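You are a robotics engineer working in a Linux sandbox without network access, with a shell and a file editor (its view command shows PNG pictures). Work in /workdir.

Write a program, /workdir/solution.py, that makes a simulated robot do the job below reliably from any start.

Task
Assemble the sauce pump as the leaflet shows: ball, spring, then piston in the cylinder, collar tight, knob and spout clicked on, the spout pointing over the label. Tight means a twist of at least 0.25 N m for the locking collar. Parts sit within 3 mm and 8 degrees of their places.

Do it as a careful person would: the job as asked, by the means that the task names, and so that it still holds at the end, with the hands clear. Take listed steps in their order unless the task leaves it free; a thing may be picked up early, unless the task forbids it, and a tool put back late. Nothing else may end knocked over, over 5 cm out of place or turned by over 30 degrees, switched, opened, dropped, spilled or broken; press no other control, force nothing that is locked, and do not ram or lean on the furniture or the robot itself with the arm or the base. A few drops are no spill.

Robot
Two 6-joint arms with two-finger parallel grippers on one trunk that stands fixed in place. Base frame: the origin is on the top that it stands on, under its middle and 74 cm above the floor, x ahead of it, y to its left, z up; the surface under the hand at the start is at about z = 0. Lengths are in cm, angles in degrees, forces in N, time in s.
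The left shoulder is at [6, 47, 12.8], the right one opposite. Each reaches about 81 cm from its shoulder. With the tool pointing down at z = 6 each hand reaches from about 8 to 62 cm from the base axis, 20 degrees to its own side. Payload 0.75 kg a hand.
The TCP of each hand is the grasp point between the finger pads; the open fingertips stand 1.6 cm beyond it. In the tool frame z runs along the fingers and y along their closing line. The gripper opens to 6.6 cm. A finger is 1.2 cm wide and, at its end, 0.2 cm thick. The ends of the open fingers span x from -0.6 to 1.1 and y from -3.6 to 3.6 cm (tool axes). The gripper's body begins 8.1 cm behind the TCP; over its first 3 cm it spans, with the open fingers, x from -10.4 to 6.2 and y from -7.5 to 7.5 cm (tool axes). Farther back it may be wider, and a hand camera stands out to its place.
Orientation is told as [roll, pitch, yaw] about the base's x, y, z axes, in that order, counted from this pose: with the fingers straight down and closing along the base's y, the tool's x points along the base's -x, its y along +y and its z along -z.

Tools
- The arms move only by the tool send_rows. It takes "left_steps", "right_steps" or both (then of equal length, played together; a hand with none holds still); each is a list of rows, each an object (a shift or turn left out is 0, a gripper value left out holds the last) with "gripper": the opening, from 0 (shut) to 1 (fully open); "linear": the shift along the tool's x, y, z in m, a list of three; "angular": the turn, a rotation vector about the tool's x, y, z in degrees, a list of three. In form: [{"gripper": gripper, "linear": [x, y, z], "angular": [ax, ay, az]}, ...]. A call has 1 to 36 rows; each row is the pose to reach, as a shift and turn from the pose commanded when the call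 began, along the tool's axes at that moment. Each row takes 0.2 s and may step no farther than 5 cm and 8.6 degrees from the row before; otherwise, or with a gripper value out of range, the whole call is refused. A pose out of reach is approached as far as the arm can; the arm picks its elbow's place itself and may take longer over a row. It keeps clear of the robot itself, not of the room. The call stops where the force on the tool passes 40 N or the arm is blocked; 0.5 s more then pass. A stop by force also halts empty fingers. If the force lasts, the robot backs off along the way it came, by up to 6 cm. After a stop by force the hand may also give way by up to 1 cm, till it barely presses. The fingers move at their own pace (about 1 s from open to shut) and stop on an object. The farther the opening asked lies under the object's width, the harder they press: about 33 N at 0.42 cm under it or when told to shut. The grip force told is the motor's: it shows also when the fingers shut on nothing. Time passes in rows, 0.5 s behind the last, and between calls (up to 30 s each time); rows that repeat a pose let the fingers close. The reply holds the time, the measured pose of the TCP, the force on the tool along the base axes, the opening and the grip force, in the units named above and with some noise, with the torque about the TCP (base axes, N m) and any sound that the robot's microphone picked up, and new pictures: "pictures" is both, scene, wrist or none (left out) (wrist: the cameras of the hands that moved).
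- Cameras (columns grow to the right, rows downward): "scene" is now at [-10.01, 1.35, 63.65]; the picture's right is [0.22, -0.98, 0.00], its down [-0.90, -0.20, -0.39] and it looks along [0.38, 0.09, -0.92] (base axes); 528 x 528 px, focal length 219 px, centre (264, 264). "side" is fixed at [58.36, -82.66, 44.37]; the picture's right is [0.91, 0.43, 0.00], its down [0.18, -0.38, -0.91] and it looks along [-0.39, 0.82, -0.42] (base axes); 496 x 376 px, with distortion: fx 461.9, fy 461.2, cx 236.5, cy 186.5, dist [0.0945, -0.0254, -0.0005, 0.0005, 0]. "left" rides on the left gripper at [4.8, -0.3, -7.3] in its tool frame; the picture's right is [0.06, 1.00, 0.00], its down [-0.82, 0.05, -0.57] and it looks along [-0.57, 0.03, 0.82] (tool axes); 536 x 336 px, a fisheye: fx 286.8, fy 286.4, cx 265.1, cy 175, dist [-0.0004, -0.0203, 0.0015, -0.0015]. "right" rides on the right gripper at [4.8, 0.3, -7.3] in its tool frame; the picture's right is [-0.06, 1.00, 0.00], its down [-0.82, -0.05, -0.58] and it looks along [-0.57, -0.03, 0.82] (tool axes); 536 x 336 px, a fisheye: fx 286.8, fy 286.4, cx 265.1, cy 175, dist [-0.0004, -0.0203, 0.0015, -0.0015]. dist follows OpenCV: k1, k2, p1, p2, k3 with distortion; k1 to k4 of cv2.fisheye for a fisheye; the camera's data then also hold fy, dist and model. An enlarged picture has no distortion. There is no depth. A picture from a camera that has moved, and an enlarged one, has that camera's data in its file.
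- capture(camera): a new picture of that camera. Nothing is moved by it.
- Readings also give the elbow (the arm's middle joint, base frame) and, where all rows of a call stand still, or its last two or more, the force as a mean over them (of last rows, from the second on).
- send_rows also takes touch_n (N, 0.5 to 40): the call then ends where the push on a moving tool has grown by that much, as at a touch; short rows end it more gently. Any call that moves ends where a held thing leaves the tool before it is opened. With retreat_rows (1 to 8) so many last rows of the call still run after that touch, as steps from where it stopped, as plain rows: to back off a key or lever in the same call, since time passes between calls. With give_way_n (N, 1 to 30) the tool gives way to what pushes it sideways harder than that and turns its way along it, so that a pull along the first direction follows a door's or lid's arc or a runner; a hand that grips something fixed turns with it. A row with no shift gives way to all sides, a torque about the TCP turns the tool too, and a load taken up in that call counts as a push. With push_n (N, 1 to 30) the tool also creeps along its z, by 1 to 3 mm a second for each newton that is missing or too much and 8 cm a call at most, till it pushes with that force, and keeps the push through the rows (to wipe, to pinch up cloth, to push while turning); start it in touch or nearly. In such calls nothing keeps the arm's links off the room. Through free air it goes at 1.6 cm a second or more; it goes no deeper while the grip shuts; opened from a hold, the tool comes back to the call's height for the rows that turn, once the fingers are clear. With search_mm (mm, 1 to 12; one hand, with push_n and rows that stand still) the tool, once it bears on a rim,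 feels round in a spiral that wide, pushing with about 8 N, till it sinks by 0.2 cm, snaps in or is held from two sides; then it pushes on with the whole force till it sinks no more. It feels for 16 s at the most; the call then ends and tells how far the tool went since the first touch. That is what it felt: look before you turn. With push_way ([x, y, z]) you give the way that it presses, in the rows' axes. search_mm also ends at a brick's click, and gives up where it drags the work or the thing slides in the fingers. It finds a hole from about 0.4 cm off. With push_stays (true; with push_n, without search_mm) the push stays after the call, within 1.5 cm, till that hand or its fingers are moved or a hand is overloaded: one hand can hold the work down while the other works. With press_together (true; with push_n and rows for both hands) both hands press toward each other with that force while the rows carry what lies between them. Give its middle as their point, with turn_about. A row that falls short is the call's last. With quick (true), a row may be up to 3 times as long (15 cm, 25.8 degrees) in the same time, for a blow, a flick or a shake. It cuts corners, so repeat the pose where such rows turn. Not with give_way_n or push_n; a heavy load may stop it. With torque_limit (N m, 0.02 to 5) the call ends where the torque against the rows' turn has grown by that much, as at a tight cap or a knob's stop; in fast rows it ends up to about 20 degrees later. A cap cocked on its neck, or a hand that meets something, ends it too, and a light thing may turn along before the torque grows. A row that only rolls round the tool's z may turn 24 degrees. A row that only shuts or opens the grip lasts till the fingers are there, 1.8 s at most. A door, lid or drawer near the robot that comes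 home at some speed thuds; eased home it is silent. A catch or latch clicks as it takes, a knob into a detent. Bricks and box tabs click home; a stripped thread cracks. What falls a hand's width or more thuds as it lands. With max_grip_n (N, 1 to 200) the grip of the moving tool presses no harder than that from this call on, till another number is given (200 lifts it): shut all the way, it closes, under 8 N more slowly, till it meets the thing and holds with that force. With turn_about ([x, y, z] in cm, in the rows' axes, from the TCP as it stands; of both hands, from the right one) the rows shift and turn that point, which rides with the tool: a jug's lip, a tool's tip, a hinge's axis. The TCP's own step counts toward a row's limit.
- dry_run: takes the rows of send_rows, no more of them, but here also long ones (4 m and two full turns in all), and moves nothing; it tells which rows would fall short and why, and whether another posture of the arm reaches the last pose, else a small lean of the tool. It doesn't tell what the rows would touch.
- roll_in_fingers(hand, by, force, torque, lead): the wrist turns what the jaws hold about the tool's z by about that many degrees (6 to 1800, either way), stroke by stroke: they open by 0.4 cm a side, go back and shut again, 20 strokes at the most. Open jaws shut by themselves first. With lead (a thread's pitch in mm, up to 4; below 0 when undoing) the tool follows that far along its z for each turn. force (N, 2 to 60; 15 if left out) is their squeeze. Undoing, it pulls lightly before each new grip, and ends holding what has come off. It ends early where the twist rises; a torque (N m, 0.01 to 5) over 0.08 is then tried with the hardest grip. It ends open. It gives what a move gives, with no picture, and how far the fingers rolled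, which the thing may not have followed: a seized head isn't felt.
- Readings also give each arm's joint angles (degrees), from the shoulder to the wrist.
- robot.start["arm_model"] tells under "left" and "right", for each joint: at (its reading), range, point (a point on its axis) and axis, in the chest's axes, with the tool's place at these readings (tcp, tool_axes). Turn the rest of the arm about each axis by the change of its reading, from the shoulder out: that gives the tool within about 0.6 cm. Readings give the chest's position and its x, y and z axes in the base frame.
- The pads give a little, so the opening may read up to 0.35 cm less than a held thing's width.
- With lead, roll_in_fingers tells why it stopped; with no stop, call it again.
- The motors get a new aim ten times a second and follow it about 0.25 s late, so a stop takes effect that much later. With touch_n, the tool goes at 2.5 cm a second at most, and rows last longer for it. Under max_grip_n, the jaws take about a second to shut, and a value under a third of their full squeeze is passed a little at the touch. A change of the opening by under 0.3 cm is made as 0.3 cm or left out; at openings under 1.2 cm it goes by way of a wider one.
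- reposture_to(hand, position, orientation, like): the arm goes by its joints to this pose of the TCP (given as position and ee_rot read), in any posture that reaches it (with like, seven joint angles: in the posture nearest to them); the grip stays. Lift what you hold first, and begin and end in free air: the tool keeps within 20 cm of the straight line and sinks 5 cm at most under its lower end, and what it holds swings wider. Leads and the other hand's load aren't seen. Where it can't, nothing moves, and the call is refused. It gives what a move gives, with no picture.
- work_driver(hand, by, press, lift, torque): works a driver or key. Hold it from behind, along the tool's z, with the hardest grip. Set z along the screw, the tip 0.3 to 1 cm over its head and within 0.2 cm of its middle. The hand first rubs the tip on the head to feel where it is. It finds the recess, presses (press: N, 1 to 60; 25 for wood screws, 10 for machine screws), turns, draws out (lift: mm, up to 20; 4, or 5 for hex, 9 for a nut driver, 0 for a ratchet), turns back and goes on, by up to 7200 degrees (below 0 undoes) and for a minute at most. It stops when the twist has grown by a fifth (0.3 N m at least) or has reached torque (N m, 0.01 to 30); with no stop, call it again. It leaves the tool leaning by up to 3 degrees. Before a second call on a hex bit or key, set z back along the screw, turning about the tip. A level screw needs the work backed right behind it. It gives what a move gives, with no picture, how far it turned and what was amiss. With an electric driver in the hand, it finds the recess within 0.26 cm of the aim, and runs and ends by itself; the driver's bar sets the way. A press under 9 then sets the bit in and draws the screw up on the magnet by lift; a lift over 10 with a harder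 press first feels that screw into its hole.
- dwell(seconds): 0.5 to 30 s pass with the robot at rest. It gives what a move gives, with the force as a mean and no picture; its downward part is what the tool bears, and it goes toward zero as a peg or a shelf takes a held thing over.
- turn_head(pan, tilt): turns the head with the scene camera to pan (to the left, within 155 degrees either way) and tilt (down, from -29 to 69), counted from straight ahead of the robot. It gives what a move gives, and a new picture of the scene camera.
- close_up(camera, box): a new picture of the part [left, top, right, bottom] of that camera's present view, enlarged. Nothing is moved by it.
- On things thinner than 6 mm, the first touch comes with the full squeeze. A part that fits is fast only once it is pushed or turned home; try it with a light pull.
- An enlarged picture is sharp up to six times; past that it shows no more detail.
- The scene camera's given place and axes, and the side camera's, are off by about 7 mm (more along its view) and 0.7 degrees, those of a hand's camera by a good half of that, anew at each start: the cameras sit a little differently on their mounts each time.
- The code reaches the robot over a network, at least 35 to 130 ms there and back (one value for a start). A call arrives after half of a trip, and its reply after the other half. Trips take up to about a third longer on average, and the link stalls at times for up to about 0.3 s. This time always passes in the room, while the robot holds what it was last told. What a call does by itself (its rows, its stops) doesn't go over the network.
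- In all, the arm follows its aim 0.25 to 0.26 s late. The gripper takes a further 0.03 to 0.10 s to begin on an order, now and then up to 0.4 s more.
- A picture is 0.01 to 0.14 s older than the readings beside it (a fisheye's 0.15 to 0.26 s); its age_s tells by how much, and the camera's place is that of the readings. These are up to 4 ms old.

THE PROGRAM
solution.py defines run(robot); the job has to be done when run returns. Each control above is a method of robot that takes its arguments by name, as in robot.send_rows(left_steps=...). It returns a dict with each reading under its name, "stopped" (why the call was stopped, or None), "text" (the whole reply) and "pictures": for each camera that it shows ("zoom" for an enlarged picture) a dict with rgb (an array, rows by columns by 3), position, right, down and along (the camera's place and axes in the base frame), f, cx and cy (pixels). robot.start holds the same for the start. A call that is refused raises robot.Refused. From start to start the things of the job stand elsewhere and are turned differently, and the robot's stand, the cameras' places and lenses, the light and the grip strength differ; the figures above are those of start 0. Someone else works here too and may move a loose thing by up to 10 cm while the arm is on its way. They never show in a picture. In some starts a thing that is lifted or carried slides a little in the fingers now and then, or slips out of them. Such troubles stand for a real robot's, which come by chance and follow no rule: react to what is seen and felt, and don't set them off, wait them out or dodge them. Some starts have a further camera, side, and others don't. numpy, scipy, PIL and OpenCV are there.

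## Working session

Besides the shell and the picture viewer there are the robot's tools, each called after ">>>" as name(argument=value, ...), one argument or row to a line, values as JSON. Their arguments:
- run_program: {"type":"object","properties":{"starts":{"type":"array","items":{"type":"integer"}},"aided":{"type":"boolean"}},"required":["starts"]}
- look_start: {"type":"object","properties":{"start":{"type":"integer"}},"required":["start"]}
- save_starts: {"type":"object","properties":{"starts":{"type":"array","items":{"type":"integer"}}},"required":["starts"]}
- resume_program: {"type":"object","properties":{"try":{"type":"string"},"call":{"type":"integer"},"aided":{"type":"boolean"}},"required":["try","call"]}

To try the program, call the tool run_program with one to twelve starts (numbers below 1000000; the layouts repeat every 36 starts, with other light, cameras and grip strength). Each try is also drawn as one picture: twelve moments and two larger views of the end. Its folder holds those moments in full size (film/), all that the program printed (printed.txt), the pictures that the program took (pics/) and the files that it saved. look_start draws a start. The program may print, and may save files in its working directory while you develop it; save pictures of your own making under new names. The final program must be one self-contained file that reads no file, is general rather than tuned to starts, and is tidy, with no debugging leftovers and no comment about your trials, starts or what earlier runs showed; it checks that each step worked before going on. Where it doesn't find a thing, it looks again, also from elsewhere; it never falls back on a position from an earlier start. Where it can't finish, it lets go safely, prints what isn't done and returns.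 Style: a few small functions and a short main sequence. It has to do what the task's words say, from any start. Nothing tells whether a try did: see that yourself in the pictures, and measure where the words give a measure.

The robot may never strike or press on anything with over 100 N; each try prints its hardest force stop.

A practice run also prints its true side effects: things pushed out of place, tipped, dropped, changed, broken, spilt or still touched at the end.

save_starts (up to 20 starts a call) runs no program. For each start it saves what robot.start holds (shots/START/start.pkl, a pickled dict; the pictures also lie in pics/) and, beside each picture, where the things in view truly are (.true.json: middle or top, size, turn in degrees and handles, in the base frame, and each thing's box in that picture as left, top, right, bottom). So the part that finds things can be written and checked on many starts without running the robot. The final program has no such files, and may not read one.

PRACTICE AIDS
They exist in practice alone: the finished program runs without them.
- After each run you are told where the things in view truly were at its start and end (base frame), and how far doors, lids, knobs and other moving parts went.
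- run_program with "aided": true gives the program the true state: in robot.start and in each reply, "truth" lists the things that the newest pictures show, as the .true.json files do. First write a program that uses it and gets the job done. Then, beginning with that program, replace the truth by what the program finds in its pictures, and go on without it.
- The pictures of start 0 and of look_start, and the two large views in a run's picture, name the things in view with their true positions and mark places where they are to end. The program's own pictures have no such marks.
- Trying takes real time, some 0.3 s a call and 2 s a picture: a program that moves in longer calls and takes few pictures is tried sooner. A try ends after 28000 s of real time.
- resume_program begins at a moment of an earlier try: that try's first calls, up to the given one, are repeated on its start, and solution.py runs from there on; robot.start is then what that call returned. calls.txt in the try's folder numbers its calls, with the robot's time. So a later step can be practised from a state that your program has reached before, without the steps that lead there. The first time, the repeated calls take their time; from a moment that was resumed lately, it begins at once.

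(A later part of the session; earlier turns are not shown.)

```bash
cd /workdir && export OMP_NUM_THREADS=1 && time python3 feas.py 2>&1 | cut -c1-230
```

```text
{'jar': [22, 22, 22, 22], 'lid': [312], 'cylinder': [456, 336], 'ball': [360], 'spring': [456, 432], 'piston': [456, 432], 'collar': [360, 432], 'knob': [360, 432], 'spout': [10, 508, 162, 272, 255, 18]}
 0 st[ 37. -12.] shift[0. 0.]  | spo r30w2t3t>l12w2t13h>(0,0) 11s
 1 st[29. -4.] shift[0. 0.]  | spo r17w2t23h>(0,0) 5s
 2 st[19. -5.] shift[6. 0.]  | spo r19w1t8h>(0,0) 5s
 3 st[27. -7.] shift[0. 0.]  | spo r31w1t22t>l12w2t13h>(0,0) 11s
 4 st[ 12. -26.] shift[ 3. -1.]  | spo r30w2t3t>l12w2t13h>(0,0) 10s
 5 st[22.  5.] shift[0. 0.]  | spo r19w1t30h>(0,0) 5s
 6 st[23. 10.] shift[0. 0.]  | spo r14w2t13h>(0,0) 4s
 7 st[20. -3.] shift[0. 0.]  | spo r16w2t3h>(0,0) 5s
 8 st[ 19. -10.] shift[0. 0.]  | 4s
 9 st[22. -1.] shift[0. 0.]  | spo r12w2t3h>(0,0) 5s
10 st[ 17. -20.] shift[0. 0.]  | jar r11w0t40s> lid l10w4t50s> spo l14w2t13h>(0,0) 4s
11 st[30. -7.] shift[0. 0.]  | spo r36w1t7t>l12w2t13h>(0,0) 12s
12 st[19. -4.] shift[0. 0.]  | spo r14w2t13h>(1,0) 5s
13 st[15.  1.] shift[7. 4.]  | spo r14w2t7h>(1,0) 6s
14 st[18. -8.] shift[0. 0.]  | spo r30w2t3t>l12w2t13h>(0,0) 11s
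15 st[18. -1.] shift[3. 0.]  | spo r18w1t8h>(0,0) 5s
16 st[ 37. -11.] shift[0. 0.]  | spo r36w1t10t>l12w2t3h>(0,0) 10s
17 st[35. -9.] shift[0. 0.]  | spo r38w1t17t>l12w2t13h>(0,0) 10s
18 st[15.  1.] shift[ 4. 12.] [lid 1] | spo r13w2t3h>(1,0) 5s
19 st[48.  2.] shift[-10.   8.] [knob 2] | spo r13w2t3h>(0,0) 6s
20 st[25. -6.] shift[0. 0.]  | spo r14w2t3h>(0,0) 4s
21 st[21. 31.] shift[  3. -16.] [jar 0] | spo r15w1t8h>(0,0) 4s
22 st[24. 12.] shift[0. 0.]  | spo r17w1t8h>(0,0) 4s
23 st[29.  9.] shift[0. 0.]  | spo r14w2t13h>(0,0) 4s
24 st[20. -3.] shift[0. 0.]  | spo r12w2t3h>(0,0) 5s
25 st[22.  8.] shift[0. 0.]  | spo r16w2t3h>(1,0) 4s
26 st[27. 12.] shift[0. 0.]  | spo r14w2t7h>(0,0) 4s
27 st[19. 26.] shift[ 3. -8.]  | spo r12w2t3h>(0,0) 4s
28 st[35. 10.] shift[0. 0.]  | spo r14w2t13h>(0,0) 4s
29 st[24. -0.] shift[0. 0.]  | spo STUCK 12s
30 st[24. -2.] shift[0. 0.]  | spo r16w2t3h>(0,0) 5s
31 st[17. -7.] shift[6. 1.]  | spo r32w1t22t>l12w2t13h>(0,0) 11s
32 st[22. -7.] shift[0. 0.]  | spo r17w2t3h>(0,0) 5s
33 st[ 36. -12.] shift[0. 0.]  | spo r31w2t3t>l12w2t13h>(0,0) 10s
34 st[23.  2.] shift[0. 0.]  | spo r13w2t13h>(0,0) 5s
35 st[42.  9.] shift[-3.  3.]  | spo r14w2t13h>(0,0) 4s
real	2m19.057s
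user	3m42.625s
sys	0m7.837s
```

>>> run_program(
  starts=[0,1,2,3,4,5,6,7,8,9,10,11],
  aided=true,
)

```text
start 0: the program ran to its end; ended at 945 s after 602 calls; force stops 0; side effects: pump spout is still touched; picture: runs/041_start0/film.png
truly, at the start (base frame, cm): sauce pump stand middle [37.2, -12.0, 4.3], turned -108.0 degrees; sauce jar middle [13.8, 3.4, 4.3], turned -94.0 degrees; pump lid middle [25.9, 42.4, 1.6], turned 153.0 degrees; pump cylinder middle [17.7, -24.4, 5.4], turned 126.0 degrees; valve ball middle [28.5, -28.0, 2.8], turned -90.0 degrees; pump spring middle [24.4, -12.4, 2.4], turned 117.0 degrees; pump piston middle [6.7, -25.3, 3.9], turned -130.0 degrees; locking collar middle [47.6, 21.6, 1.4], turned -48.0 degrees; plunger knob middle [35.1, 3.9, 1.4], turned -126.0 degrees; pump spout middle [39.0, -28.3, 0.9], turned 104.0 degrees; leaflet middle [59.9, -23.9, 13.3], turned -92.0 degrees
truly, at the end (base frame, cm): sauce pump stand middle [37.2, -12.0, 4.3], turned -108.0 degrees; sauce jar middle [37.3, -12.0, 5.7], turned 70.0 degrees; pump lid middle [37.2, -11.9, 10.9], turned -111.0 degrees; pump cylinder middle [38.9, -12.7, 8.2], turned 89.0 degrees; valve ball middle [38.9, -12.7, 4.0], turned -70.0 degrees; pump spring middle [38.9, -12.6, 7.6], turned 157.0 degrees; pump piston middle [38.8, -12.7, 13.9], turned 100.0 degrees; locking collar middle [38.9, -12.6, 12.8], turned 163.0 degrees; plunger knob middle [38.8, -12.7, 18.1], turned -134.0 degrees; pump spout middle [31.8, -1.9, 29.7], turned 77.0 degrees; leaflet middle [59.9, -23.9, 13.3], turned -92.0 degrees
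Traceback (most recent call last):
  File "solution.py", line 464, in motion
    P, uv, normal = view.trace(body, others, step)
                    ~~~~~~~~~~^^^^^^^^^^^^^^^^^^^^
  File "solution.py", line 429, in trace
    P, along = body.outline(self.eye, others, step)
               ~~~~~~~~~~~~^^^^^^^^^^^^^^^^^^^^^^^^
  File "solution.py", line 372, in outline
    P, along = apply(T, np.vstack([e[0] for e in found])), np.vstack([e[1] for e in found]) @ T[:3, :3].T
                        ~~~~~~~~~^^^^^^^^^^^^^^^^^^^^^^^
ValueError: need at least one array to concatenate

start 1: the program ran to its end; ended at 815 s after 544 calls; force stops 0; side effects: pump spout is still touched; picture: runs/041_start1/film.png
truly, at the start (base frame, cm): sauce pump stand middle [28.9, -4.5, 4.3], turned -5.0 degrees; sauce jar middle [14.0, 6.9, 4.3], turned -174.0 degrees; pump lid middle [8.8, 25.3, 1.6], turned 26.0 degrees; pump cylinder middle [15.7, -18.3, 5.4], turned -136.0 degrees; valve ball middle [23.5, -28.0, 2.8], turned -90.0 degrees; pump spring middle [10.9, -10.2, 2.4], turned -13.0 degrees; pump piston middle [33.1, -28.2, 3.9], turned -160.0 degrees; locking collar middle [26.5, 47.0, 1.4], turned 162.0 degrees; plunger knob middle [25.5, 33.8, 1.4], turned 25.0 degrees; pump spout middle [11.7, -27.5, 0.9], turned -134.0 degrees; leaflet middle [47.8, -20.3, 13.3], turned -94.0 degrees
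truly, at the end (base frame, cm): sauce pump stand middle [28.9, -4.5, 4.3], turned -5.0 degrees; sauce jar middle [28.9, -4.6, 5.7], turned 173.0 degrees; pump lid middle [28.9, -4.7, 10.9], turned -9.0 degrees; pump cylinder middle [29.2, -2.8, 8.2], turned 170.0 degrees; valve ball middle [29.2, -2.8, 4.0], turned -67.0 degrees; pump spring middle [29.2, -2.9, 7.6], turned -123.0 degrees; pump piston middle [29.2, -2.8, 13.9], turned -103.0 degrees; locking collar middle [29.2, -2.9, 12.8], turned -10.0 degrees; plunger knob middle [29.2, -2.8, 18.1], turned -72.0 degrees; pump spout middle [27.0, -9.5, 27.9], turned -71.0 degrees; leaflet middle [47.8, -20.3, 13.3], turned -94.0 degrees
Traceback (most recent call last):
  File "solution.py", line 464, in motion
    P, uv, normal = view.trace(body, others, step)
                    ~~~~~~~~~~^^^^^^^^^^^^^^^^^^^^
  File "solution.py", line 429, in trace
    P, along = body.outline(self.eye, others, step)
               ~~~~~~~~~~~~^^^^^^^^^^^^^^^^^^^^^^^^
  File "solution.py", line 372, in outline
    P, along = apply(T, np.vstack([e[0] for e in found])), np.vstack([e[1] for e in found]) @ T[:3, :3].T
                        ~~~~~~~~~^^^^^^^^^^^^^^^^^^^^^^^
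ValueError: need at least one array to concatenate

start 2: the program ran to its end; ended at 911 s after 581 calls; force stops 0; side effects: pump spout is still touched; picture: runs/041_start2/film.png
truly, at the start (base frame, cm): sauce pump stand middle [18.7, -4.7, 4.3], turned -101.0 degrees; sauce jar middle [44.4, 0.7, 4.3], turned -142.0 degrees; pump lid middle [33.6, 20.2, 1.6], turned -153.0 degrees; pump cylinder middle [20.0, -17.0, 5.4], turned -163.0 degrees; valve ball middle [28.5, -28.0, 2.8], turned -90.0 degrees; pump spring middle [19.8, -41.9, 2.4], turned -157.0 degrees; pump piston middle [39.3, -18.2, 3.9], turned 140.0 degrees; locking collar middle [15.9, 8.3, 1.4], turned 117.0 degrees; plunger knob middle [33.3, 43.6, 1.4], turned 7.0 degrees; pump spout middle [35.2, -37.1, 0.9], turned -15.0 degrees; leaflet middle [53.8, -34.0, 13.3], turned -93.0 degrees
truly, at the end (base frame, cm): sauce pump stand middle [24.8, -4.5, 4.3], turned -102.0 degrees; sauce jar middle [24.9, -4.6, 5.7], turned -102.0 degrees; pump lid middle [25.0, -4.6, 10.9], turned -103.0 degrees; pump cylinder middle [26.8, -5.0, 8.2], turned -175.0 degrees; valve ball middle [26.8, -5.0, 4.0], turned -82.0 degrees; pump spring middle [26.9, -4.9, 7.6], turned -85.0 degrees; pump piston middle [26.8, -4.9, 13.9], turned 171.0 degrees; locking collar middle [26.8, -5.0, 12.8], turned -33.0 degrees; plunger knob middle [26.8, -4.9, 18.1], turned -142.0 degrees; pump spout middle [27.5, 10.7, 26.9], turned -89.0 degrees
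Traceback (most recent call last):
  File "solution.py", line 464, in motion
    P, uv, normal = view.trace(body, others, step)
                    ~~~~~~~~~~^^^^^^^^^^^^^^^^^^^^
  File "solution.py", line 429, in trace
    P, along = body.outline(self.eye, others, step)
               ~~~~~~~~~~~~^^^^^^^^^^^^^^^^^^^^^^^^
  File "solution.py", line 372, in outline
    P, along = apply(T, np.vstack([e[0] for e in found])), np.vstack([e[1] for e in found]) @ T[:3, :3].T
                        ~~~~~~~~~^^^^^^^^^^^^^^^^^^^^^^^
ValueError: need at least one array to concatenate

start 3: the program ran to its end; ended at 917 s after 618 calls; force stops 0; side effects: pump spout is still touched; picture: runs/041_start3/film.png
truly, at the start (base frame, cm): sauce pump stand middle [27.3, -7.3, 4.3], turned -79.0 degrees; sauce jar middle [27.7, 9.1, 4.3], turned 20.0 degrees; pump lid middle [25.7, 29.2, 1.6], turned -3.0 degrees; pump cylinder middle [43.9, -5.5, 5.4], turned -112.0 degrees; valve ball middle [28.5, -28.0, 2.8], turned -90.0 degrees; pump spring middle [42.0, -26.2, 2.4], turned -15.0 degrees; pump piston middle [43.2, -11.3, 3.9], turned 168.0 degrees; locking collar middle [50.1, 7.0, 1.4], turned 6.0 degrees; plunger knob middle [25.3, 48.7, 1.4], turned 87.0 degrees; pump spout middle [39.6, -18.5, 0.9], turned -80.0 degrees; leaflet middle [58.3, -30.7, 13.3], turned -90.0 degrees
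truly, at the end (base frame, cm): sauce pump stand middle [27.5, -7.4, 4.3], turned -78.0 degrees; sauce jar middle [27.6, -7.4, 5.7], turned -79.0 degrees; pump lid middle [27.6, -7.2, 10.9], turned -79.0 degrees; pump cylinder middle [29.4, -6.9, 8.2], turned -117.0 degrees; pump spring middle [29.5, -7.0, 7.6], turned -83.0 degrees; pump piston middle [29.5, -6.9, 13.9], turned 150.0 degrees; locking collar middle [29.4, -6.9, 12.8], turned -85.0 degrees; plunger knob middle [29.5, -6.9, 18.1], turned -82.0 degrees; pump spout middle [21.1, -12.6, 27.2], turned 60.0 degrees
Trouble: the jar is not where it was.
Traceback (most recent call last):
  File "solution.py", line 464, in motion
    P, uv, normal = view.trace(body, others, step)
                    ~~~~~~~~~~^^^^^^^^^^^^^^^^^^^^
  File "solution.py", line 429, in trace
    P, along = body.outline(self.eye, others, step)
               ~~~~~~~~~~~~^^^^^^^^^^^^^^^^^^^^^^^^
  File "solution.py", line 372, in outline
    P, along = apply(T, np.vstack([e[0] for e in found])), np.vstack([e[1] for e in found]) @ T[:3, :3].T
                        ~~~~~~~~~^^^^^^^^^^^^^^^^^^^^^^^
ValueError: need at least one array to concatenate

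start 4: the program ran to its end; ended at 848 s after 565 calls; force stops 0; side effects: pump spout is still touched; picture: runs/041_start4/film.png
truly, at the start (base frame, cm): sauce pump stand middle [11.8, -26.0, 4.3], turned 19.0 degrees; sauce jar middle [19.0, -3.3, 4.3], turned -49.0 degrees; pump lid middle [40.8, -3.2, 1.6], turned 96.0 degrees; pump cylinder middle [42.9, -44.6, 5.4], turned 58.0 degrees; valve ball middle [28.5, -28.0, 2.8], turned -90.0 degrees; pump spring middle [42.2, -35.7, 2.4], turned -138.0 degrees; pump piston middle [36.1, -15.5, 3.9], turned -180.0 degrees; locking collar middle [26.6, 11.6, 1.4], turned -163.0 degrees; plunger knob middle [14.3, 20.0, 1.4], turned -99.0 degrees; pump spout middle [25.4, -53.6, 0.9], turned 65.0 degrees; leaflet middle [60.0, -27.2, 13.3], turned -90.0 degrees
truly, at the end (base frame, cm): sauce pump stand middle [14.4, -27.1, 4.3], turned 19.0 degrees; sauce jar middle [14.4, -27.2, 5.7], turned 19.0 degrees; pump lid middle [14.4, -27.3, 10.9], turned 18.0 degrees; pump cylinder middle [13.8, -25.6, 8.2], turned -180.0 degrees; pump spring middle [13.7, -25.6, 7.6], turned -23.0 degrees; pump piston middle [13.8, -25.6, 13.9], turned -72.0 degrees; locking collar middle [13.8, -25.6, 12.8], turned -111.0 degrees; plunger knob middle [13.9, -25.6, 18.1], turned -94.0 degrees; pump spout middle [31.2, 7.0, 28.2], turned 61.0 degrees
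Traceback (most recent call last):
  File "solution.py", line 464, in motion
    P, uv, normal = view.trace(body, others, step)
                    ~~~~~~~~~~^^^^^^^^^^^^^^^^^^^^
  File "solution.py", line 429, in trace
    P, along = body.outline(self.eye, others, step)
               ~~~~~~~~~~~~^^^^^^^^^^^^^^^^^^^^^^^^
  File "solution.py", line 372, in outline
    P, along = apply(T, np.vstack([e[0] for e in found])), np.vstack([e[1] for e in found]) @ T[:3, :3].T
                        ~~~~~~~~~^^^^^^^^^^^^^^^^^^^^^^^
ValueError: need at least one array to concatenate

start 5: the program ran to its end; ended at 882 s after 597 calls; force stops 0; side effects: none; picture: runs/041_start5/film.png
truly, at the start (base frame, cm): sauce pump stand middle [22.0, 4.6, 4.3], turned -167.0 degrees; sauce jar middle [16.7, -21.2, 4.3], turned 157.0 degrees; pump lid middle [27.3, 24.3, 1.6], turned 114.0 degrees; pump cylinder middle [40.1, -22.4, 5.4], turned 5.0 degrees; valve ball middle [28.5, -28.0, 2.8], turned -90.0 degrees; pump spring middle [12.2, -35.4, 2.4], turned -23.0 degrees; pump piston middle [28.3, -7.3, 3.9], turned -35.0 degrees; locking collar middle [6.5, 32.1, 1.4], turned 85.0 degrees; plunger knob middle [34.6, 43.2, 1.4], turned 30.0 degrees; pump spout middle [25.8, -34.4, 1.4], turned 113.0 degrees; leaflet middle [54.1, -24.8, 13.3], turned -88.0 degrees
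truly, at the end (base frame, cm): sauce pump stand middle [22.0, 4.6, 4.3], turned -167.0 degrees; sauce jar middle [22.0, 4.6, 5.7], turned -169.0 degrees; pump lid middle [22.0, 4.6, 10.9], turned -170.0 degrees; pump cylinder middle [22.3, 2.8, 8.2], turned 57.0 degrees; valve ball middle [22.3, 2.8, 4.0], turned -43.0 degrees; pump piston middle [22.3, 2.8, 13.9], turned -25.0 degrees; locking collar middle [22.3, 2.8, 12.8], turned 129.0 degrees; plunger knob middle [22.2, 2.8, 18.1], turned -121.0 degrees; pump spout middle [20.8, 11.0, 13.5], turned -168.0 degrees; tined rotor middle [31.0, 85.5, 6.1], turned -90.0 degrees; leaflet middle [54.1, -24.8, 13.3], turned -88.0 degrees
The pump is assembled.

start 6: the program ran to its end; ended at 1077 s after 685 calls; force stops 0; side effects: pump spout is still touched; picture: runs/041_start6/film.png
truly, at the start (base frame, cm): sauce pump stand middle [23.2, 9.7, 4.3], turned -24.0 degrees; sauce jar middle [40.4, 6.9, 4.3], turned 79.0 degrees; pump lid middle [46.9, 33.5, 1.6], turned -100.0 degrees; pump cylinder middle [39.3, -36.8, 5.4], turned -51.0 degrees; valve ball middle [28.5, -18.0, 2.8], turned -90.0 degrees; pump spring middle [7.2, -31.7, 2.4], turned 41.0 degrees; pump piston middle [39.0, -22.6, 3.9], turned 95.0 degrees; locking collar middle [19.8, 32.0, 1.4], turned -36.0 degrees; plunger knob middle [32.2, 29.8, 1.4], turned -16.0 degrees; pump spout middle [35.2, -27.8, 0.9], turned -144.0 degrees; leaflet middle [55.7, -25.4, 13.3], turned -95.0 degrees
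truly, at the end (base frame, cm): sauce pump stand middle [23.2, 9.6, 4.3], turned -24.0 degrees; sauce jar middle [23.2, 9.7, 5.7], turned -26.0 degrees; pump lid middle [23.2, 9.8, 10.9], turned -27.0 degrees; pump cylinder middle [24.1, 11.4, 8.2], turned 69.0 degrees; valve ball middle [24.1, 11.4, 4.0], turned -29.0 degrees; pump spring middle [24.1, 11.4, 7.6], turned -130.0 degrees; pump piston middle [24.1, 11.4, 13.9], turned -174.0 degrees; locking collar middle [24.1, 11.4, 12.8], turned -90.0 degrees; plunger knob middle [24.0, 11.5, 18.1], turned -55.0 degrees; pump spout middle [27.0, 0.8, 28.2], turned -66.0 degrees; leaflet middle [55.7, -25.4, 13.3], turned -95.0 degrees
Trouble: the lid is not where it was.
Trouble: the spring or the cylinder is not to be seen.
Trouble: the spring or the cylinder is not to be seen.
Trouble: the spring or the cylinder is not to be seen.
Traceback (most recent call last):
  File "solution.py", line 464, in motion
    P, uv, normal = view.trace(body, others, step)
                    ~~~~~~~~~~^^^^^^^^^^^^^^^^^^^^
  File "solution.py", line 429, in trace
    P, along = body.outline(self.eye, others, step)
               ~~~~~~~~~~~~^^^^^^^^^^^^^^^^^^^^^^^^
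  File "solution.py", line 372, in outline
    P, along = apply(T, np.vstack([e[0] for e in found])), np.vstack([e[1] for e in found]) @ T[:3, :3].T
                        ~~~~~~~~~^^^^^^^^^^^^^^^^^^^^^^^
ValueError: need at least one array to concatenate

start 7: the program ran to its end; ended at 876 s after 601 calls; force stops 0; side effects: pump spout is still touched; picture: runs/041_start7/film.png
truly, at the start (base frame, cm): sauce pump stand middle [20.3, -3.0, 4.3], turned 60.0 degrees; sauce jar middle [43.8, 1.8, 4.3], turned -148.0 degrees; pump lid middle [26.3, 29.4, 1.6], turned -68.0 degrees; pump cylinder middle [14.6, -20.0, 5.4], turned 53.0 degrees; valve ball middle [28.5, -28.0, 2.8], turned -90.0 degrees; pump spring middle [38.3, -16.6, 2.4], turned -155.0 degrees; pump piston middle [41.8, -21.2, 3.9], turned 18.0 degrees; locking collar middle [24.3, 11.0, 1.4], turned -166.0 degrees; plunger knob middle [34.3, 17.0, 1.4], turned -161.0 degrees; pump spout middle [20.5, -31.6, 0.9], turned -20.0 degrees; leaflet middle [58.8, -31.1, 13.3], turned -89.0 degrees
truly, at the end (base frame, cm): sauce pump stand middle [20.1, -3.1, 4.3], turned 61.0 degrees; sauce jar middle [20.1, -3.2, 5.7], turned -121.0 degrees; pump lid middle [20.2, -3.3, 10.9], turned 58.0 degrees; pump cylinder middle [18.6, -2.3, 8.2], turned 63.0 degrees; valve ball middle [18.6, -2.3, 4.0], turned 35.0 degrees; pump spring middle [18.5, -2.3, 7.6], turned 36.0 degrees; pump piston middle [18.7, -2.3, 13.9], turned 124.0 degrees; locking collar middle [18.6, -2.3, 12.8], turned 108.0 degrees; plunger knob middle [18.7, -2.3, 18.1], turned 78.0 degrees; pump spout middle [16.3, 10.2, 28.1], turned -55.0 degrees
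Trouble: the spring or the cylinder is not to be seen.
Trouble: the spring or the cylinder is not to be seen.
Traceback (most recent call last):
  File "solution.py", line 464, in motion
    P, uv, normal = view.trace(body, others, step)
                    ~~~~~~~~~~^^^^^^^^^^^^^^^^^^^^
  File "solution.py", line 429, in trace
    P, along = body.outline(self.eye, others, step)
               ~~~~~~~~~~~~^^^^^^^^^^^^^^^^^^^^^^^^
  File "solution.py", line 372, in outline
    P, along = apply(T, np.vstack([e[0] for e in found])), np.vstack([e[1] for e in found]) @ T[:3, :3].T
                        ~~~~~~~~~^^^^^^^^^^^^^^^^^^^^^^^
ValueError: need at least one array to concatenate

start 8: the program ran to its end; ended at 952 s after 627 calls; force stops 0; side effects: none; picture: runs/041_start8/film.png
truly, at the start (base frame, cm): sauce pump stand middle [18.6, -9.7, 4.3], turned -7.0 degrees; sauce jar middle [29.8, 7.0, 4.3], turned -101.0 degrees; pump lid middle [16.7, 25.2, 1.6], turned -111.0 degrees; pump cylinder middle [49.9, -0.3, 5.4], turned 135.0 degrees; valve ball middle [28.5, -28.0, 2.8], turned -90.0 degrees; pump spring middle [35.0, -42.6, 2.4], turned -121.0 degrees; pump piston middle [45.6, -14.0, 3.9], turned -130.0 degrees; locking collar middle [53.1, 21.5, 1.4], turned -87.0 degrees; plunger knob middle [29.1, 19.4, 1.4], turned -171.0 degrees; pump spout middle [24.5, -43.0, 4.3], turned 178.0 degrees; leaflet middle [51.5, -40.7, 13.3], turned -88.0 degrees
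truly, at the end (base frame, cm): sauce pump stand middle [18.6, -9.8, 4.3], turned -7.0 degrees; sauce jar middle [18.6, -9.9, 5.7], turned -8.0 degrees; pump lid middle [18.6, -10.0, 10.9], turned -9.0 degrees; pump cylinder middle [18.8, -8.2, 8.2], turned -171.0 degrees; valve ball middle [18.8, -8.2, 4.0], turned -71.0 degrees; pump spring middle [18.8, -8.2, 7.6], turned -64.0 degrees; pump piston middle [18.9, -8.2, 13.9], turned -16.0 degrees; locking collar middle [18.9, -8.2, 12.8], turned -166.0 degrees; plunger knob middle [19.0, -8.2, 18.1], turned -178.0 degrees; pump spout middle [17.6, -16.4, 13.5], turned -7.0 degrees; leaflet middle [51.5, -40.7, 13.3], turned -88.0 degrees; tined rotor middle [31.0, 85.5, 6.1], turned -90.0 degrees
Trouble: the spring or the cylinder is not to be seen.
The pump is assembled.

start 9: the program ran to its end; ended at 784 s after 549 calls; force stops 0; side effects: pump spout is still touched; picture: runs/041_start9/film.png
truly, at the start (base frame, cm): sauce pump stand middle [21.9, -1.1, 4.3], turned 162.0 degrees; sauce jar middle [24.3, 15.5, 4.3], turned -95.0 degrees; pump lid middle [22.9, 34.5, 1.6], turned -7.0 degrees; pump cylinder middle [12.3, -14.3, 5.4], turned 12.0 degrees; valve ball middle [23.5, -23.0, 2.8], turned -90.0 degrees; pump spring middle [19.3, -21.8, 2.4], turned 142.0 degrees; pump piston middle [35.2, -12.8, 3.9], turned -126.0 degrees; locking collar middle [5.0, 18.2, 1.4], turned -94.0 degrees; plunger knob middle [42.1, 38.9, 1.4], turned -118.0 degrees; pump spout middle [33.5, -21.6, 0.9], turned 131.0 degrees; leaflet middle [52.7, -22.0, 13.3], turned -82.0 degrees
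truly, at the end (base frame, cm): sauce pump stand middle [21.9, -1.1, 4.3], turned 161.0 degrees; sauce jar middle [21.8, -0.9, 5.7], turned 161.0 degrees; pump lid middle [21.8, -0.9, 10.9], turned 159.0 degrees; pump cylinder middle [21.2, -2.5, 8.2], turned -27.0 degrees; pump piston middle [21.2, -2.6, 13.9], turned -53.0 degrees; locking collar middle [21.2, -2.5, 12.8], turned -105.0 degrees; plunger knob middle [21.2, -2.6, 18.1], turned 134.0 degrees; pump spout middle [27.5, 1.2, 29.1], turned -76.0 degrees; leaflet middle [52.7, -22.0, 13.3], turned -82.0 degrees
Traceback (most recent call last):
  File "solution.py", line 464, in motion
    P, uv, normal = view.trace(body, others, step)
                    ~~~~~~~~~~^^^^^^^^^^^^^^^^^^^^
  File "solution.py", line 429, in trace
    P, along = body.outline(self.eye, others, step)
               ~~~~~~~~~~~~^^^^^^^^^^^^^^^^^^^^^^^^
  File "solution.py", line 372, in outline
    P, along = apply(T, np.vstack([e[0] for e in found])), np.vstack([e[1] for e in found]) @ T[:3, :3].T
                        ~~~~~~~~~^^^^^^^^^^^^^^^^^^^^^^^
ValueError: need at least one array to concatenate

start 10: the program ran to its end; ended at 503 s after 335 calls; force stops 0; side effects: none; picture: runs/041_start10/film.png
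truly, at the start (base frame, cm): sauce pump stand middle [17.2, -20.2, 4.3], turned -132.0 degrees; sauce jar middle [12.3, 15.8, 4.3], turned -21.0 degrees; pump lid middle [28.5, 36.2, 1.6], turned -81.0 degrees; pump cylinder middle [37.6, -34.7, 5.4], turned 41.0 degrees; valve ball middle [28.5, -18.0, 2.8], turned -90.0 degrees; pump spring middle [21.9, -7.4, 2.4], turned -56.0 degrees; pump piston middle [34.7, -12.5, 3.9], turned -106.0 degrees; locking collar middle [28.3, 24.7, 1.4], turned -63.0 degrees; plunger knob middle [52.6, 31.3, 1.4], turned 77.0 degrees; pump spout middle [35.5, -7.1, 0.9], turned -100.0 degrees; leaflet middle [58.3, -18.5, 13.3], turned -94.0 degrees
truly, at the end (base frame, cm): sauce pump stand middle [17.6, -24.3, 4.3], turned -135.0 degrees; sauce jar middle [17.6, -24.4, 5.7], turned 45.0 degrees; pump lid middle [28.5, 36.2, 1.6], turned -81.0 degrees; pump cylinder middle [37.6, -34.7, 5.4], turned 41.0 degrees; valve ball middle [28.5, -18.0, 2.8], turned -90.0 degrees; pump spring middle [21.9, -7.4, 2.4], turned -56.0 degrees; pump piston middle [34.7, -12.5, 3.9], turned -106.0 degrees; locking collar middle [28.3, 24.7, 1.4], turned -63.0 degrees; plunger knob middle [52.6, 31.3, 1.4], turned 77.0 degrees; pump spout middle [35.5, -7.1, 0.9], turned -100.0 degrees; tined rotor middle [31.0, 95.5, 6.1], turned -90.0 degrees
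Trouble: the fingers missed the lid.
Trouble: the fingers missed the lid.
Trouble: the fingers missed the lid.
Trouble: the fingers missed the lid.
Trouble: the fingers missed the lid.
Trouble: the fingers missed the lid.
Not done: fitting the lid, fitting the cylinder, fitting the ball, fitting the spring, fitting the piston, fitting the collar, tightening the collar, fitting the knob, fitting the spout.

start 11: the program ran to its end; ended at 876 s after 592 calls; force stops 0; side effects: pump spout is still touched; picture: runs/041_start11/film.png
truly, at the start (base frame, cm): sauce pump stand middle [29.5, -6.6, 4.3], turned -88.0 degrees; sauce jar middle [22.5, 10.2, 4.3], turned 50.0 degrees; pump lid middle [10.7, 29.7, 1.6], turned 134.0 degrees; pump cylinder middle [41.7, -16.1, 5.4], turned 21.0 degrees; valve ball middle [28.5, -28.0, 2.8], turned -90.0 degrees; pump spring middle [18.6, -35.5, 2.4], turned -9.0 degrees; pump piston middle [11.5, -12.3, 3.9], turned -60.0 degrees; locking collar middle [35.3, 41.8, 1.4], turned 71.0 degrees; plunger knob middle [43.3, 18.6, 1.4], turned 146.0 degrees; pump spout middle [35.5, -29.7, 0.9], turned -113.0 degrees; leaflet middle [57.7, -27.3, 13.3], turned -92.0 degrees
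truly, at the end (base frame, cm): sauce pump stand middle [29.5, -6.6, 4.3], turned -88.0 degrees; sauce jar middle [29.4, -6.6, 5.7], turned 90.0 degrees; pump lid middle [29.4, -6.6, 10.9], turned -92.0 degrees; pump cylinder middle [31.2, -6.7, 8.2], turned -25.0 degrees; valve ball middle [31.2, -6.7, 4.0], turned -62.0 degrees; pump spring middle [31.3, -6.7, 7.6], turned -46.0 degrees; pump piston middle [31.1, -6.7, 13.9], turned -150.0 degrees; locking collar middle [31.2, -6.6, 12.8], turned 15.0 degrees; plunger knob middle [31.0, -6.7, 18.1], turned 71.0 degrees; pump spout middle [30.7, 8.1, 28.5], turned 62.0 degrees
Traceback (most recent call last):
  File "solution.py", line 464, in motion
    P, uv, normal = view.trace(body, others, step)
                    ~~~~~~~~~~^^^^^^^^^^^^^^^^^^^^
  File "solution.py", line 429, in trace
    P, along = body.outline(self.eye, others, step)
               ~~~~~~~~~~~~^^^^^^^^^^^^^^^^^^^^^^^^
  File "solution.py", line 372, in outline
    P, along = apply(T, np.vstack([e[0] for e in found])), np.vstack([e[1] for e in found]) @ T[:3, :3].T
                        ~~~~~~~~~^^^^^^^^^^^^^^^^^^^^^^^
ValueError: need at least one array to concatenate
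```

```bash
cd /workdir; python3 sum.py 041 | cut -c1-260; grep -h "inspect lid\|inspect jar" runs/041*/log.txt runs/034*/log.txt | cut -c1-130 | head -60; sed -n '/^class Block/,/^class /p' src/10_shapes.py
```

```text
041_start0  542 pics 80 clock 839.0 cpu 84  tw 10 ['0.46', '0.52']
      collar:  412 send_rows {'stopped': 'stopped in row 3 (left hand): it sank and bears again, or ; search
      knob:  534 send_rows {'stopped': 'stopped in row 3 (right hand): it sank and bears again, or; search
      ValueError: need at least one array to concatenate
      FINAL spout[-7.9 -1.8 16.2]y-175t53
041_start1  514 pics 77 clock 755.5 cpu 61  tw 2 ['0.15', '0.6']
      ValueError: need at least one array to concatenate
      FINAL lid[ 0.  -0.2  0. ]y-4t0 spout[-1.5  1.4 14.4]y-66t48
041_start10  334 pics 89 clock 501.0 cpu 35 tw 0 []
      bring_near: drag
      lid: the fingers missed the lid. x6
      Not done: fitting the lid, fitting the cylinder, fitting the ball, fitting the spring, fitting the piston, fit
      FINAL lid[-50.5 -35.1  -9.3]y54t0 cylinder[-6.8 19.7 -2.8]y0t0 ball[-12.2   1.5  -1.2]y0t0 spring[-15.  -10.7  -5.2]y0t0 piston[-20.4   1.9 -10. ]y0t0 collar[-42.2 -28.9 -11.4]y0t0 knob[-64.1 -16.4 -16.7]y-0t0 spout[-24.8   7.  -12.6]y35t97
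041_start11  528 pics 78 clock 759.1 cpu 59  tw 4 ['0.46', '0.55']
      ValueError: need at least one array to concatenate
      FINAL lid[-0.  -0.1  0. ]y-4t0 piston[ 0.2 -0.2  0. ]y-0t1 knob[ 0.2 -0.3  0. ]y0t1 spout[-14.6   8.2  15. ]y150t50
041_start2  536 pics 80 clock 817.2 cpu 62  tw 6 ['0.46', '0.53']
      bring_near: drag
      ball:  247 send_rows {'heard': 'thud'}
      knob:  527 send_rows {'stopped': 'stopped in row 3 (left hand): it sank and bears again, or ; search
      ValueError: need at least one array to concatenate
      FINAL cylinder[0.1 0.3 0. ]y-0t0 ball[0.1 0.3 0. ]y0t0 spring[-0.   0.3  0. ]y0t0 collar[0.1 0.3 0. ]y0t0 spout[-15.4   6.   13.4]y13t44
041_start3  553 pics 89 clock 803.0 cpu 82  tw 6 ['0.47', '0.5']
      jar: the jar is not where it was.
      knob:  542 send_rows {'stopped': 'stopped in row 3 (left hand): it sank and bears again, or ; search
      ValueError: need at least one array to concatenate
      FINAL piston[-0.1  0.3  0. ]y-0t0 knob[-0.1  0.3  0. ]y-0t0 spout[ 3.8 -0.8 13.7]y138t50
041_start4  501 pics 80 clock 726.9 cpu 62  tw 3 ['0.24', '0.52']
      bring_near: drag
      ball:  240 send_rows {'heard': 'thud'}
      spring:  276 send_rows {'stopped': 'stopped in row 3 (right hand): it sank and bears again, or; search x2;  279 send_rows {'stopped': 'stopped in row 3 (right hand): it sank and bears again, or
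      ValueError: need at least one array to concatenate
      FINAL ball[ 0.1 -0.3  0. ]y-0t0 spout[27.  33.3 14.7]y42t50
041_start5  596 pics 90 clock 882.3 cpu 84 tw 4 ['0.47', '0.57']
      FINAL spout[-0.3 -0.  -0. ]y-1t0
041_start6  643 pics 120 clock 995.0 cpu 73 tw 3 ['0.47', '0.62']
      lid: the lid is not where it was.
      spring: the spring or the cylinder is not to be seen. x3
      ValueError: need at least one array to concatenate
      FINAL knob[-0.   0.3  0. ]y-0t1 spout[ 7.1  0.  14.7]y-42t52
041_start7  569 pics 97 clock 812.9 cpu 65  tw 5 ['0.33', '0.6']
      spring: the spring or the cylinder is not to be seen. x2
      knob:  559 send_rows {'stopped': 'stopped in row 3 (left hand): it sank and bears again, or ; search
      ValueError: need at least one array to concatenate
      FINAL spout[ 9.8 16.3 14.6]y-116t44
041_start8  626 pics 101 clock 952.3 cpu 88 tw 5 ['0.28', '0.55']
      spring: the spring or the cylinder is not to be seen.
      collar:  414 send_rows {'stopped': 'stopped in row 3 (left hand): it sank and bears again, or ; search
      knob:  547 send_rows {'stopped': 'stopped in row 3 (left hand): it sank and bears again, or ; search
      FINAL knob[ 0.2 -0.2 -0. ]y-0t1 spout[-0.2 -0.2 -0. ]y0t0
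041_start9  521 pics 80 clock 733.0 cpu 61  tw 3 ['0.17', '0.5']
      ball:  245 send_rows {'heard': 'thud'}
      collar:  388 send_rows {'stopped': 'stopped in row 3 (left hand): it sank and bears again, or ; search
      ValueError: need at least one array to concatenate
      FINAL cylinder[ 0.2 -0.2  0. ]y0t0 ball[ 0.2 -0.2  0. ]y0t0 spring[ 0.2 -0.2  0. ]y-0t0 collar[ 0.2 -0.2  0. ]y0t0 spout[-4.5  2.5 15.6]y123t53
  inspect jar True [ 0.05 -0.07  0.  ] -179.9 jar[37.1, -12.1, 5.7]y72.0t0
  inspect lid True [0.11 0.09 0.  ] -179.2 lid[37.0, -11.9, 10.9]y-107.0t0
  inspect jar True [0.1 0.  0. ] 0.3 jar[29.1, -4.5, 5.7]y175.0t0
  inspect lid True [ 0.05 -0.05  0.  ] -0.3 lid[29.0, -4.7, 10.9]y-5.0t0
  inspect jar True [0.09 0.09 0.  ] -179.7 jar[17.6, -24.4, 5.7]y45.0t0
  inspect jar True [-0.07 -0.06  0.  ] 179.9 jar[29.4, -6.4, 5.7]y92.0t0
  inspect lid True [-0.04 -0.1   0.  ] 179.6 lid[29.6, -6.6, 10.9]y-88.0t0
  inspect jar True [ 0.04 -0.06  0.  ] 179.7 jar[24.7, -4.5, 5.7]y-102.0t0
  inspect lid True [-0.   -0.15  0.  ] 178.5 lid[24.9, -4.7, 10.9]y-104.0t0
  inspect jar True [-0.03 -0.05  0.  ] 0.0 jar[27.4, -7.4, 5.7]y-79.0t0
  inspect lid True [0.03 0.11 0.  ] -0.0 lid[27.6, -7.4, 10.9]y-78.0t0
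  inspect jar True [0.02 0.1  0.  ] 0.4 jar[14.6, -26.9, 5.7]y19.0t0
  inspect lid True [0.06 0.01 0.  ] -0.3 lid[14.7, -26.8, 10.9]y19.0t0
  inspect jar True [0.08 0.08 0.  ] -0.3 jar[22.0, 4.4, 5.7]y-168.0t0
  inspect lid True [ 0.02 -0.23  0.  ] 1.8 lid[21.9, 4.8, 10.9]y-166.0t0
  inspect jar True [-0.02  0.05  0.  ] 0.2 jar[23.2, 9.7, 5.7]y-24.0t0
  inspect lid True [-0.06  0.16  0.  ] 0.3 lid[23.3, 9.9, 10.9]y-24.0t0
  inspect jar True [-0.03 -0.02  0.  ] -179.2 jar[20.2, -3.1, 5.7]y-119.0t0
  inspect lid True [-0.05 -0.15  0.  ] 179.4 lid[20.0, -2.9, 10.9]y61.0t0
  inspect jar True [-0.03 -0.08  0.  ] 179.6 jar[18.6, -9.9, 5.7]y-7.0t0
  inspect lid True [ 0.06 -0.11  0.  ] -179.0 lid[18.5, -9.7, 10.9]y-6.0t0
  inspect jar True [ 0.04 -0.07  0.  ] 179.2 jar[21.9, -1.0, 5.7]y161.0t0
  inspect lid True [-0.03  0.03  0.  ] -177.9 lid[21.8, -1.0, 10.9]y163.0t0
  inspect jar [-0.04 -0.12  0.  ] 179.6 jar[29.0, -4.8, 5.7]y176.0t0
  inspect lid [-0.04  0.07  0.  ] 179.7 lid[29.2, -5.0, 10.9]y-4.0t0
  inspect jar [ 0.1  -0.01  0.  ] 178.6 jar[15.1, -29.5, 5.7]y46.0t0
  inspect lid [0.07 0.01 0.42] -178.5 lid[14.9, -28.9, 11.2]y-134.0t3
  inspect lid [-0.22  0.47  0.45] -176.4 lid[14.5, -29.0, 11.2]y-131.0t3
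  inspect lid [-0.24  0.47  0.32] -178.1 lid[14.5, -29.1, 11.2]y-133.0t3
  inspect lid [-0.13 -0.15 -0.35] -179.7 lid[15.0, -29.2, 10.9]y-133.0t0
  inspect lid [-0.15 -0.15 -0.36] -179.8 lid[15.0, -29.3, 10.9]y-136.0t0
  inspect jar [-0.06  0.03  0.  ] 0.2 jar[19.4, -4.5, 5.7]y126.0t0
  inspect jar [0. 0. 0.] 180.0 jar[24.1, -4.4, 9.6]y-103.0t33
  inspect jar [ 0.07 -0.08  0.  ] 179.1 jar[27.3, -7.4, 5.7]y-80.0t0
  inspect lid [ 0.07 -0.06  0.  ] -180.0 lid[27.4, -7.2, 10.9]y-80.0t0
  inspect jar [-0.11  0.12  0.  ] -0.3 jar[15.4, -28.4, 5.7]y20.0t0
  inspect lid [-0.1 -0.1  0. ] -0.2 lid[15.4, -28.5, 10.9]y19.0t0
  inspect jar [0.03 0.03 0.  ] 179.9 jar[21.9, 4.5, 5.7]y12.0t0
  inspect lid [0.05 0.04 0.  ] -179.5 lid[22.0, 4.6, 10.9]y-167.0t0
  inspect jar [-0.15  0.05  0.  ] 178.5 jar[20.3, -2.9, 5.7]y-122.0t0
  inspect lid [-0.07  0.11  0.  ] -177.2 lid[20.4, -3.2, 10.9]y62.0t0
  inspect jar [-0.1 -0.1  0. ] -0.5 jar[18.6, -9.9, 5.7]y-7.0t0
  inspect lid [ 0.01 -0.02  0.  ] 0.3 lid[18.6, -10.0, 10.9]y-8.0t0
class Block:
    """The convex hull of some corners, with the edges `lines` (pairs of corners) to fit."""

    def __init__(self, corners, lines=()):
        self.corners, self.lines = np.array(corners, float), lines
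        self.planes = np.unique(ConvexHull(self.corners).equations.round(5), axis=0)
        self.box = np.array([self.corners.min(0), self.corners.max(0)])

    def edges(self, eye, step):
        for i, j in self.lines:
            along = self.corners[j] - self.corners[i]
            share = (np.arange(n := max(3, int(np.linalg.norm(along) / step))) + 0.5)[:, None] / n
            yield self.corners[i] + share * along, np.tile(unit(along), (n, 1))

    def skin(self):
        return self.corners

    def inside(self):
        return np.vstack([self.corners + share * (self.corners.mean(0) - self.corners) for share in (0.15, 0.5)])

    def holds(self, P):
        return self.gap(P) < -0.02

    def gap(self, P):
        return (P @ self.planes[:, :3].T + self.planes[:, 3]).max(1)


def hides(solid, P, eye, step=0.08):
    """Which of the points P the solid hides from `eye` (all in the solid's frame)."""
    way = unit(eye - P) + 1e-9
    a, b = (solid.box[0] - P) / way, (solid.box[1] - P) / way
    near = np.maximum(np.minimum(a, b).max(1), 0.05)
    far = np.minimum(np.maximum(a, b).min(1), np.linalg.norm(eye - P, axis=1))
    step = max(step, np.ptp(solid.box, axis=0).min() / 100)
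    counts = np.maximum(np.ceil((far - near) / step), 0).astype(int)
    ray = np.repeat(np.arange(len(P)), counts)
    depth = near[ray] + step * (np.arange(len(ray)) - np.repeat(np.cumsum(counts) - counts, counts))
    hidden = np.zeros(len(P), bool)
    hidden[ray[solid.holds(P[ray] + depth[:, None] * way[ray])]] = True
    return hidden
```

```bash
cd /workdir && sed -n '/^== put_in_jar/,$p' runs/041_start10/log.txt | grep -v "travel\|park" | cut -c1-200 | head -50; grep "shift" runs/041_start10/log.txt
```

```text
== put_in_jar True call 131 pics 29 clock 243.1 cpu 25 jar[17.6, -24.4, 5.7]y45.0t0
  pick lid left seat cost 18.1 w3.74 lean 60 [  14.   16.  155. -109.   56.  167.]
    #132 l grip {'max_grip_n': 200} moved[-0.39  0.02  0.11  0.22 -0.06  0.3 ] z25.79 F[3.4, 0.9, 2.9] Mz0.0 w5.8
 look16 #141 close_on l ok hand[ 0.1  -0.01 -0.08 -0.51 -0.57  0.04] lid:0.80/224[-0.4  -0.31 -0.05]t0/0
    #142 l close_on.move rows3 miss[-1.48  2.42  1.72 -2.    0.92  1.22] p[26.53 40.94  5.89] F[2.5, 3.8, 3.6] w5.8
    #143 l close_on.move rows3 miss[-1.5   2.41  1.7  -2.03  0.96  1.13] p[26.51 40.93  5.88] F[1.6, 3.4, 1.4] w5.8
 look17 #144 close_on l ok hand[-0.04 -0.07  0.   -0.04  0.03  0.02] lid:0.80/223[-0.37 -0.32 -0.02]t0/0
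    #145 l close_on.move rows3 miss[-2.21  3.22  2.22 -2.08  0.98  1.45] p[26.48 40.92  5.82] F[1.9, 3.0, 2.3] w5.8
    #146 l close_on.move rows3 miss[-2.17  3.22  2.22 -2.09  0.98  1.54] p[26.52 40.92  5.82] F[0.2, 4.6, 3.6] w5.8
    #147 l close_on.move rows4 miss[-2.62  3.74  2.61 -2.12  1.01  1.46] p[26.5  40.9   5.81] F[0.7, 3.2, 2.5] w5.8
    #148 l close_on.move rows4 miss[-2.91  4.06  2.84 -2.12  1.01  1.56] p[26.48 40.88  5.79] F[0.1, 2.8, 3.3] w5.8
    #149 l close_on.move rows5 miss[-3.08  4.26  2.98 -2.16  1.05  1.48] p[26.47 40.87  5.78] F[0.7, 3.7, 2.9] w5.8
    #150 l close_on.move rows5 miss[-3.09  4.25  2.97 -2.16  1.05  1.48] p[26.46 40.86  5.77] F[0.2, 2.9, 2.5] w5.8
    #151 l grip {'max_grip_n': 200} moved[-0.04 -0.01 -0.    0.02  0.11 -0.09] z5.77 F[-0.7, -0.3, 2.4] Mz-0.01 w0.0
Traceback (most recent call last):
  File "solution.py", line 1636, in pick
    take(bench, arm, part, grip)
    ~~~~^^^^^^^^^^^^^^^^^^^^^^^^
  File "solution.py", line 1566, in take
    close_on(bench, arm, part, grip, FORCES.get(part.name, 200))
    ~~~~~~~~^^^^^^^^^^^^^^^^^^^^^^^^^^^^^^^^^^^^^^^^^^^^^^^^^^^^
  File "solution.py", line 1560, in close_on
    raise Trouble(f"the fingers missed the {part.name}")
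<run_path>.Trouble: the fingers missed the lid

Trouble: the fingers missed the lid.
    #152 l grip {'max_grip_n': 200} moved[-0.02 -0.05 -0.03  0.1   0.04 -0.11] z5.74 F[-4.1, -0.3, 4.9] Mz-0.21 w5.74
    #153 l let_go.move rows4 miss[ 1.48 -2.24 -1.68 -0.47  0.04  0.22] p[25.17 41.97  6.5 ] F[2.3, -0.8, -11.5] w5.74
    #154 l lift.move rows6 miss[-0.06 -0.1  -0.11 -0.1   0.36 -0.02] p[25.1  41.87 14.4 ] F[3.3, -1.2, -9.5] w5.74
    #155 r grip {'max_grip_n': 200} moved[-0.15 -0.07  0.   -0.23 -0.21 -0.3 ] z25.46 F[3.2, -1.7, 1.0] Mz-0.01 w2.66
    #156 r let_go.move rows4 miss[-0.   -0.05 -0.14  0.13  0.04 -0.02] p[ 27.03 -56.86  30.32] F[-7.5, 2.5, -8.7] w2.66
    #157 r lift.move rows3 miss[ 0.04 -0.03 -0.02  0.03  0.09  0.05] p[ 27.07 -56.89  33.3 ] F[-6.9, 2.9, -10.1] w2.66
  survey # 169 leaflet:0.82 rack:0.33 lid:0.74[-0.5 -0.2 -0. ] stand:0.51[-0.9  0.3 -0. ] knob:0.75[-0.7 -0.2 -0. ] collar:0.72[-0.6 -0.2 -0. ] cylinder:0.74[-1.1  0.3 -0. ] spring:0.72[-0.8  0.1 -0.2
  pick lid left seat cost 18.0 w3.74 lean 60 [  13.   13.  156. -107.   54.  164.]
    #170 l grip {'max_grip_n': 200} moved[ 0.04  0.06  0.11  0.27 -0.1  -0.1 ] z25.64 F[-4.6, -1.8, -3.5] Mz-0.04 w5.74
 look18 #174 close_on l ok hand[-0.06 -0.06  0.06 -0.09 -0.01  0.1 ] lid:0.82/226[-0.4  -0.27 -0.02]t0/0
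    #175 l close_on.move rows3 miss[-1.57  2.49  1.86  0.09 -0.35 -0.58] p[26.44 41.05  6.07] F[2.2, 0.6, 5.0] w5.74
    #176 l close_on.move rows3 miss[-1.59  2.48  1.85  0.05 -0.32 -0.66] p[26.42 41.04  6.05] F[2.6, 0.9, 5.6] w5.74
 look19 #177 close_on l ok hand[-0.03 -0.07  0.07 -0.04  0.01  0.01] lid:0.81/228[-0.41 -0.27 -0.02]t0/0
    #178 l close_on.move rows4 miss[-2.24  3.3   2.45 -0.03 -0.27 -0.57] p[26.4  41.04  6.05] F[2.3, -0.2, 5.1] w5.74
    #179 l close_on.move rows4 miss[-2.19  3.3   2.45 -0.04 -0.26 -0.37] p[26.45 41.04  6.05] F[1.9, 4.9, 2.6] w5.74
    #180 l close_on.move rows4 miss[-2.64  3.82  2.84 -0.07 -0.23 -0.36] p[26.43 41.02  6.04] F[1.5, 4.8, 2.9] w5.74
    #181 l close_on.move rows4 miss[-2.92  4.15  3.08 -0.07 -0.23 -0.35] p[26.43 41.01  6.03] F[0.1, 5.1, 2.0] w5.74
    #182 l close_on.move rows5 miss[-3.1   4.34  3.22 -0.04 -0.12 -0.34] p[26.4  41.    6.02] F[0.5, 4.7, 1.9] w5.74
    #183 l close_on.move rows5 miss[-3.11  4.33  3.21 -0.04 -0.12 -0.34] p[26.4  40.99  6.01] F[0.1, 3.2, 2.4] w5.74
    #184 l grip {'max_grip_n': 200} moved[ 0.02  0.02 -0.01  0.37 -0.54 -0.16] z6.00 F[2.7, -0.6, 7.3] Mz-0.02 w0.0
Traceback (most recent call last):
  File "solution.py", line 1636, in pick
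    take(bench, arm, part, grip)
    ~~~~^^^^^^^^^^^^^^^^^^^^^^^^
```

```bash
cd /workdir && grep -l dry_run exp/*.py; grep -h -B2 -A8 dry_run exp/e[1-6].py exp/k*.py exp/m*.py 2>/dev/null | head -40; grep -h -i "short\|clear of" runs/00*/printed.txt | cut -c1-300 | sort | uniq -c | sort -rn | head -8
```

```text
exp/e5.py
    def dry(h,p,R):
        p0,Ra=b.pose(h); d=Ra.T@(np.array(p)-p0); a=Rot.from_matrix(Ra.T@R).as_rotvec(degrees=True)
        r=robot.dry_run(**{h+'_steps':[{'linear':list(d/100),'angular':list(a)}]})
        print(p,rpy_of(R).round(),'->',r['text'].replace('\n',' | ')[:600],[k for k in r if k not in('text','stopped','truth','pictures')][:3])
    for p in ([15,-20,20],[10,-20,20],[6,-25,8],[0,-15,8],[15,0,20],[12,0,10],[60,0,20]):
        dry('right',p,rotm([0,0,80]))
    try:
        r=b.keep(robot.reposture_to(hand='right',position=[7,-25,18],orientation=[0,0,80])); print(r['text'])
    except robot.Refused as e: print('refused',e)
    r=b.move('right',[4,-22,18],rotm([0,0,80]),pictures='scene'); print(r['text'])
    r=b.move('right',[10,-2,20],rotm([0,0,80]),pictures='scene'); print(r['text'])
      1 right hand out of reach, approached as far as the arm can: row 5 (row 5: the arm would meet the robot's body; short by 0.5 cm and 1.0 degrees)
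      1 right hand out of reach, approached as far as the arm can: row 1 (row 1: the arm would meet the robot's body; short by 2.5 cm and 2.0 degrees)
      1 [60, 0, 20] [ 0.  0. 80.] -> right hand would fall short: row 1 (row 1: the arm is stretched; short by 18.3 cm and 14.0 degrees; no clear posture reaches the last pose from here) ['right hand would fall short']
      1 [6, -25, 8] [ 0.  0. 80.] -> right hand would fall short: row 1 (row 1: the arm would meet the robot's body; short by 7.4 cm and 9.0 degrees; no clear posture reaches the last pose from here; it does with the tool turned by [2.0, 15.0, 1.0] degrees about the base axes) ['right hand would fall short'
      1 [15, 0, 20] [ 0.  0. 80.] -> right hand would fall short: row 1 (row 1: the arm would meet the robot's body; short by 3.8 cm and 5.0 degrees; no clear posture reaches the last pose from here; it does with the tool turned by [2.0, 15.0, 1.0] degrees about the base axes) ['right hand would fall short'
      1 [12, 0, 10] [ 0.  0. 80.] -> right hand would fall short: row 1 (row 1: the arm would meet the robot's body; short by 8.0 cm and 9.0 degrees; no clear posture reaches the last pose from here; it does with the tool turned by [5.0, 30.0, 1.0] degrees about the base axes) ['right hand would fall short'
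      1 [10, -20, 20] [ 0.  0. 80.] -> right hand would fall short: row 1 (row 1: the arm would meet the robot's body; short by 2.8 cm and 6.0 degrees; no clear posture reaches the last pose from here; it does with the tool turned by [-9.0, 12.0, 0.0] degrees about the base axes) ['right hand would fall sho
      1 [0, -15, 8] [ 0.  0. 80.] -> right hand would fall short: row 1 (row 1: the arm would meet the robot's body; short by 15.4 cm and 16.0 degrees; no clear posture reaches the last pose from here) ['right hand would fall short']
```

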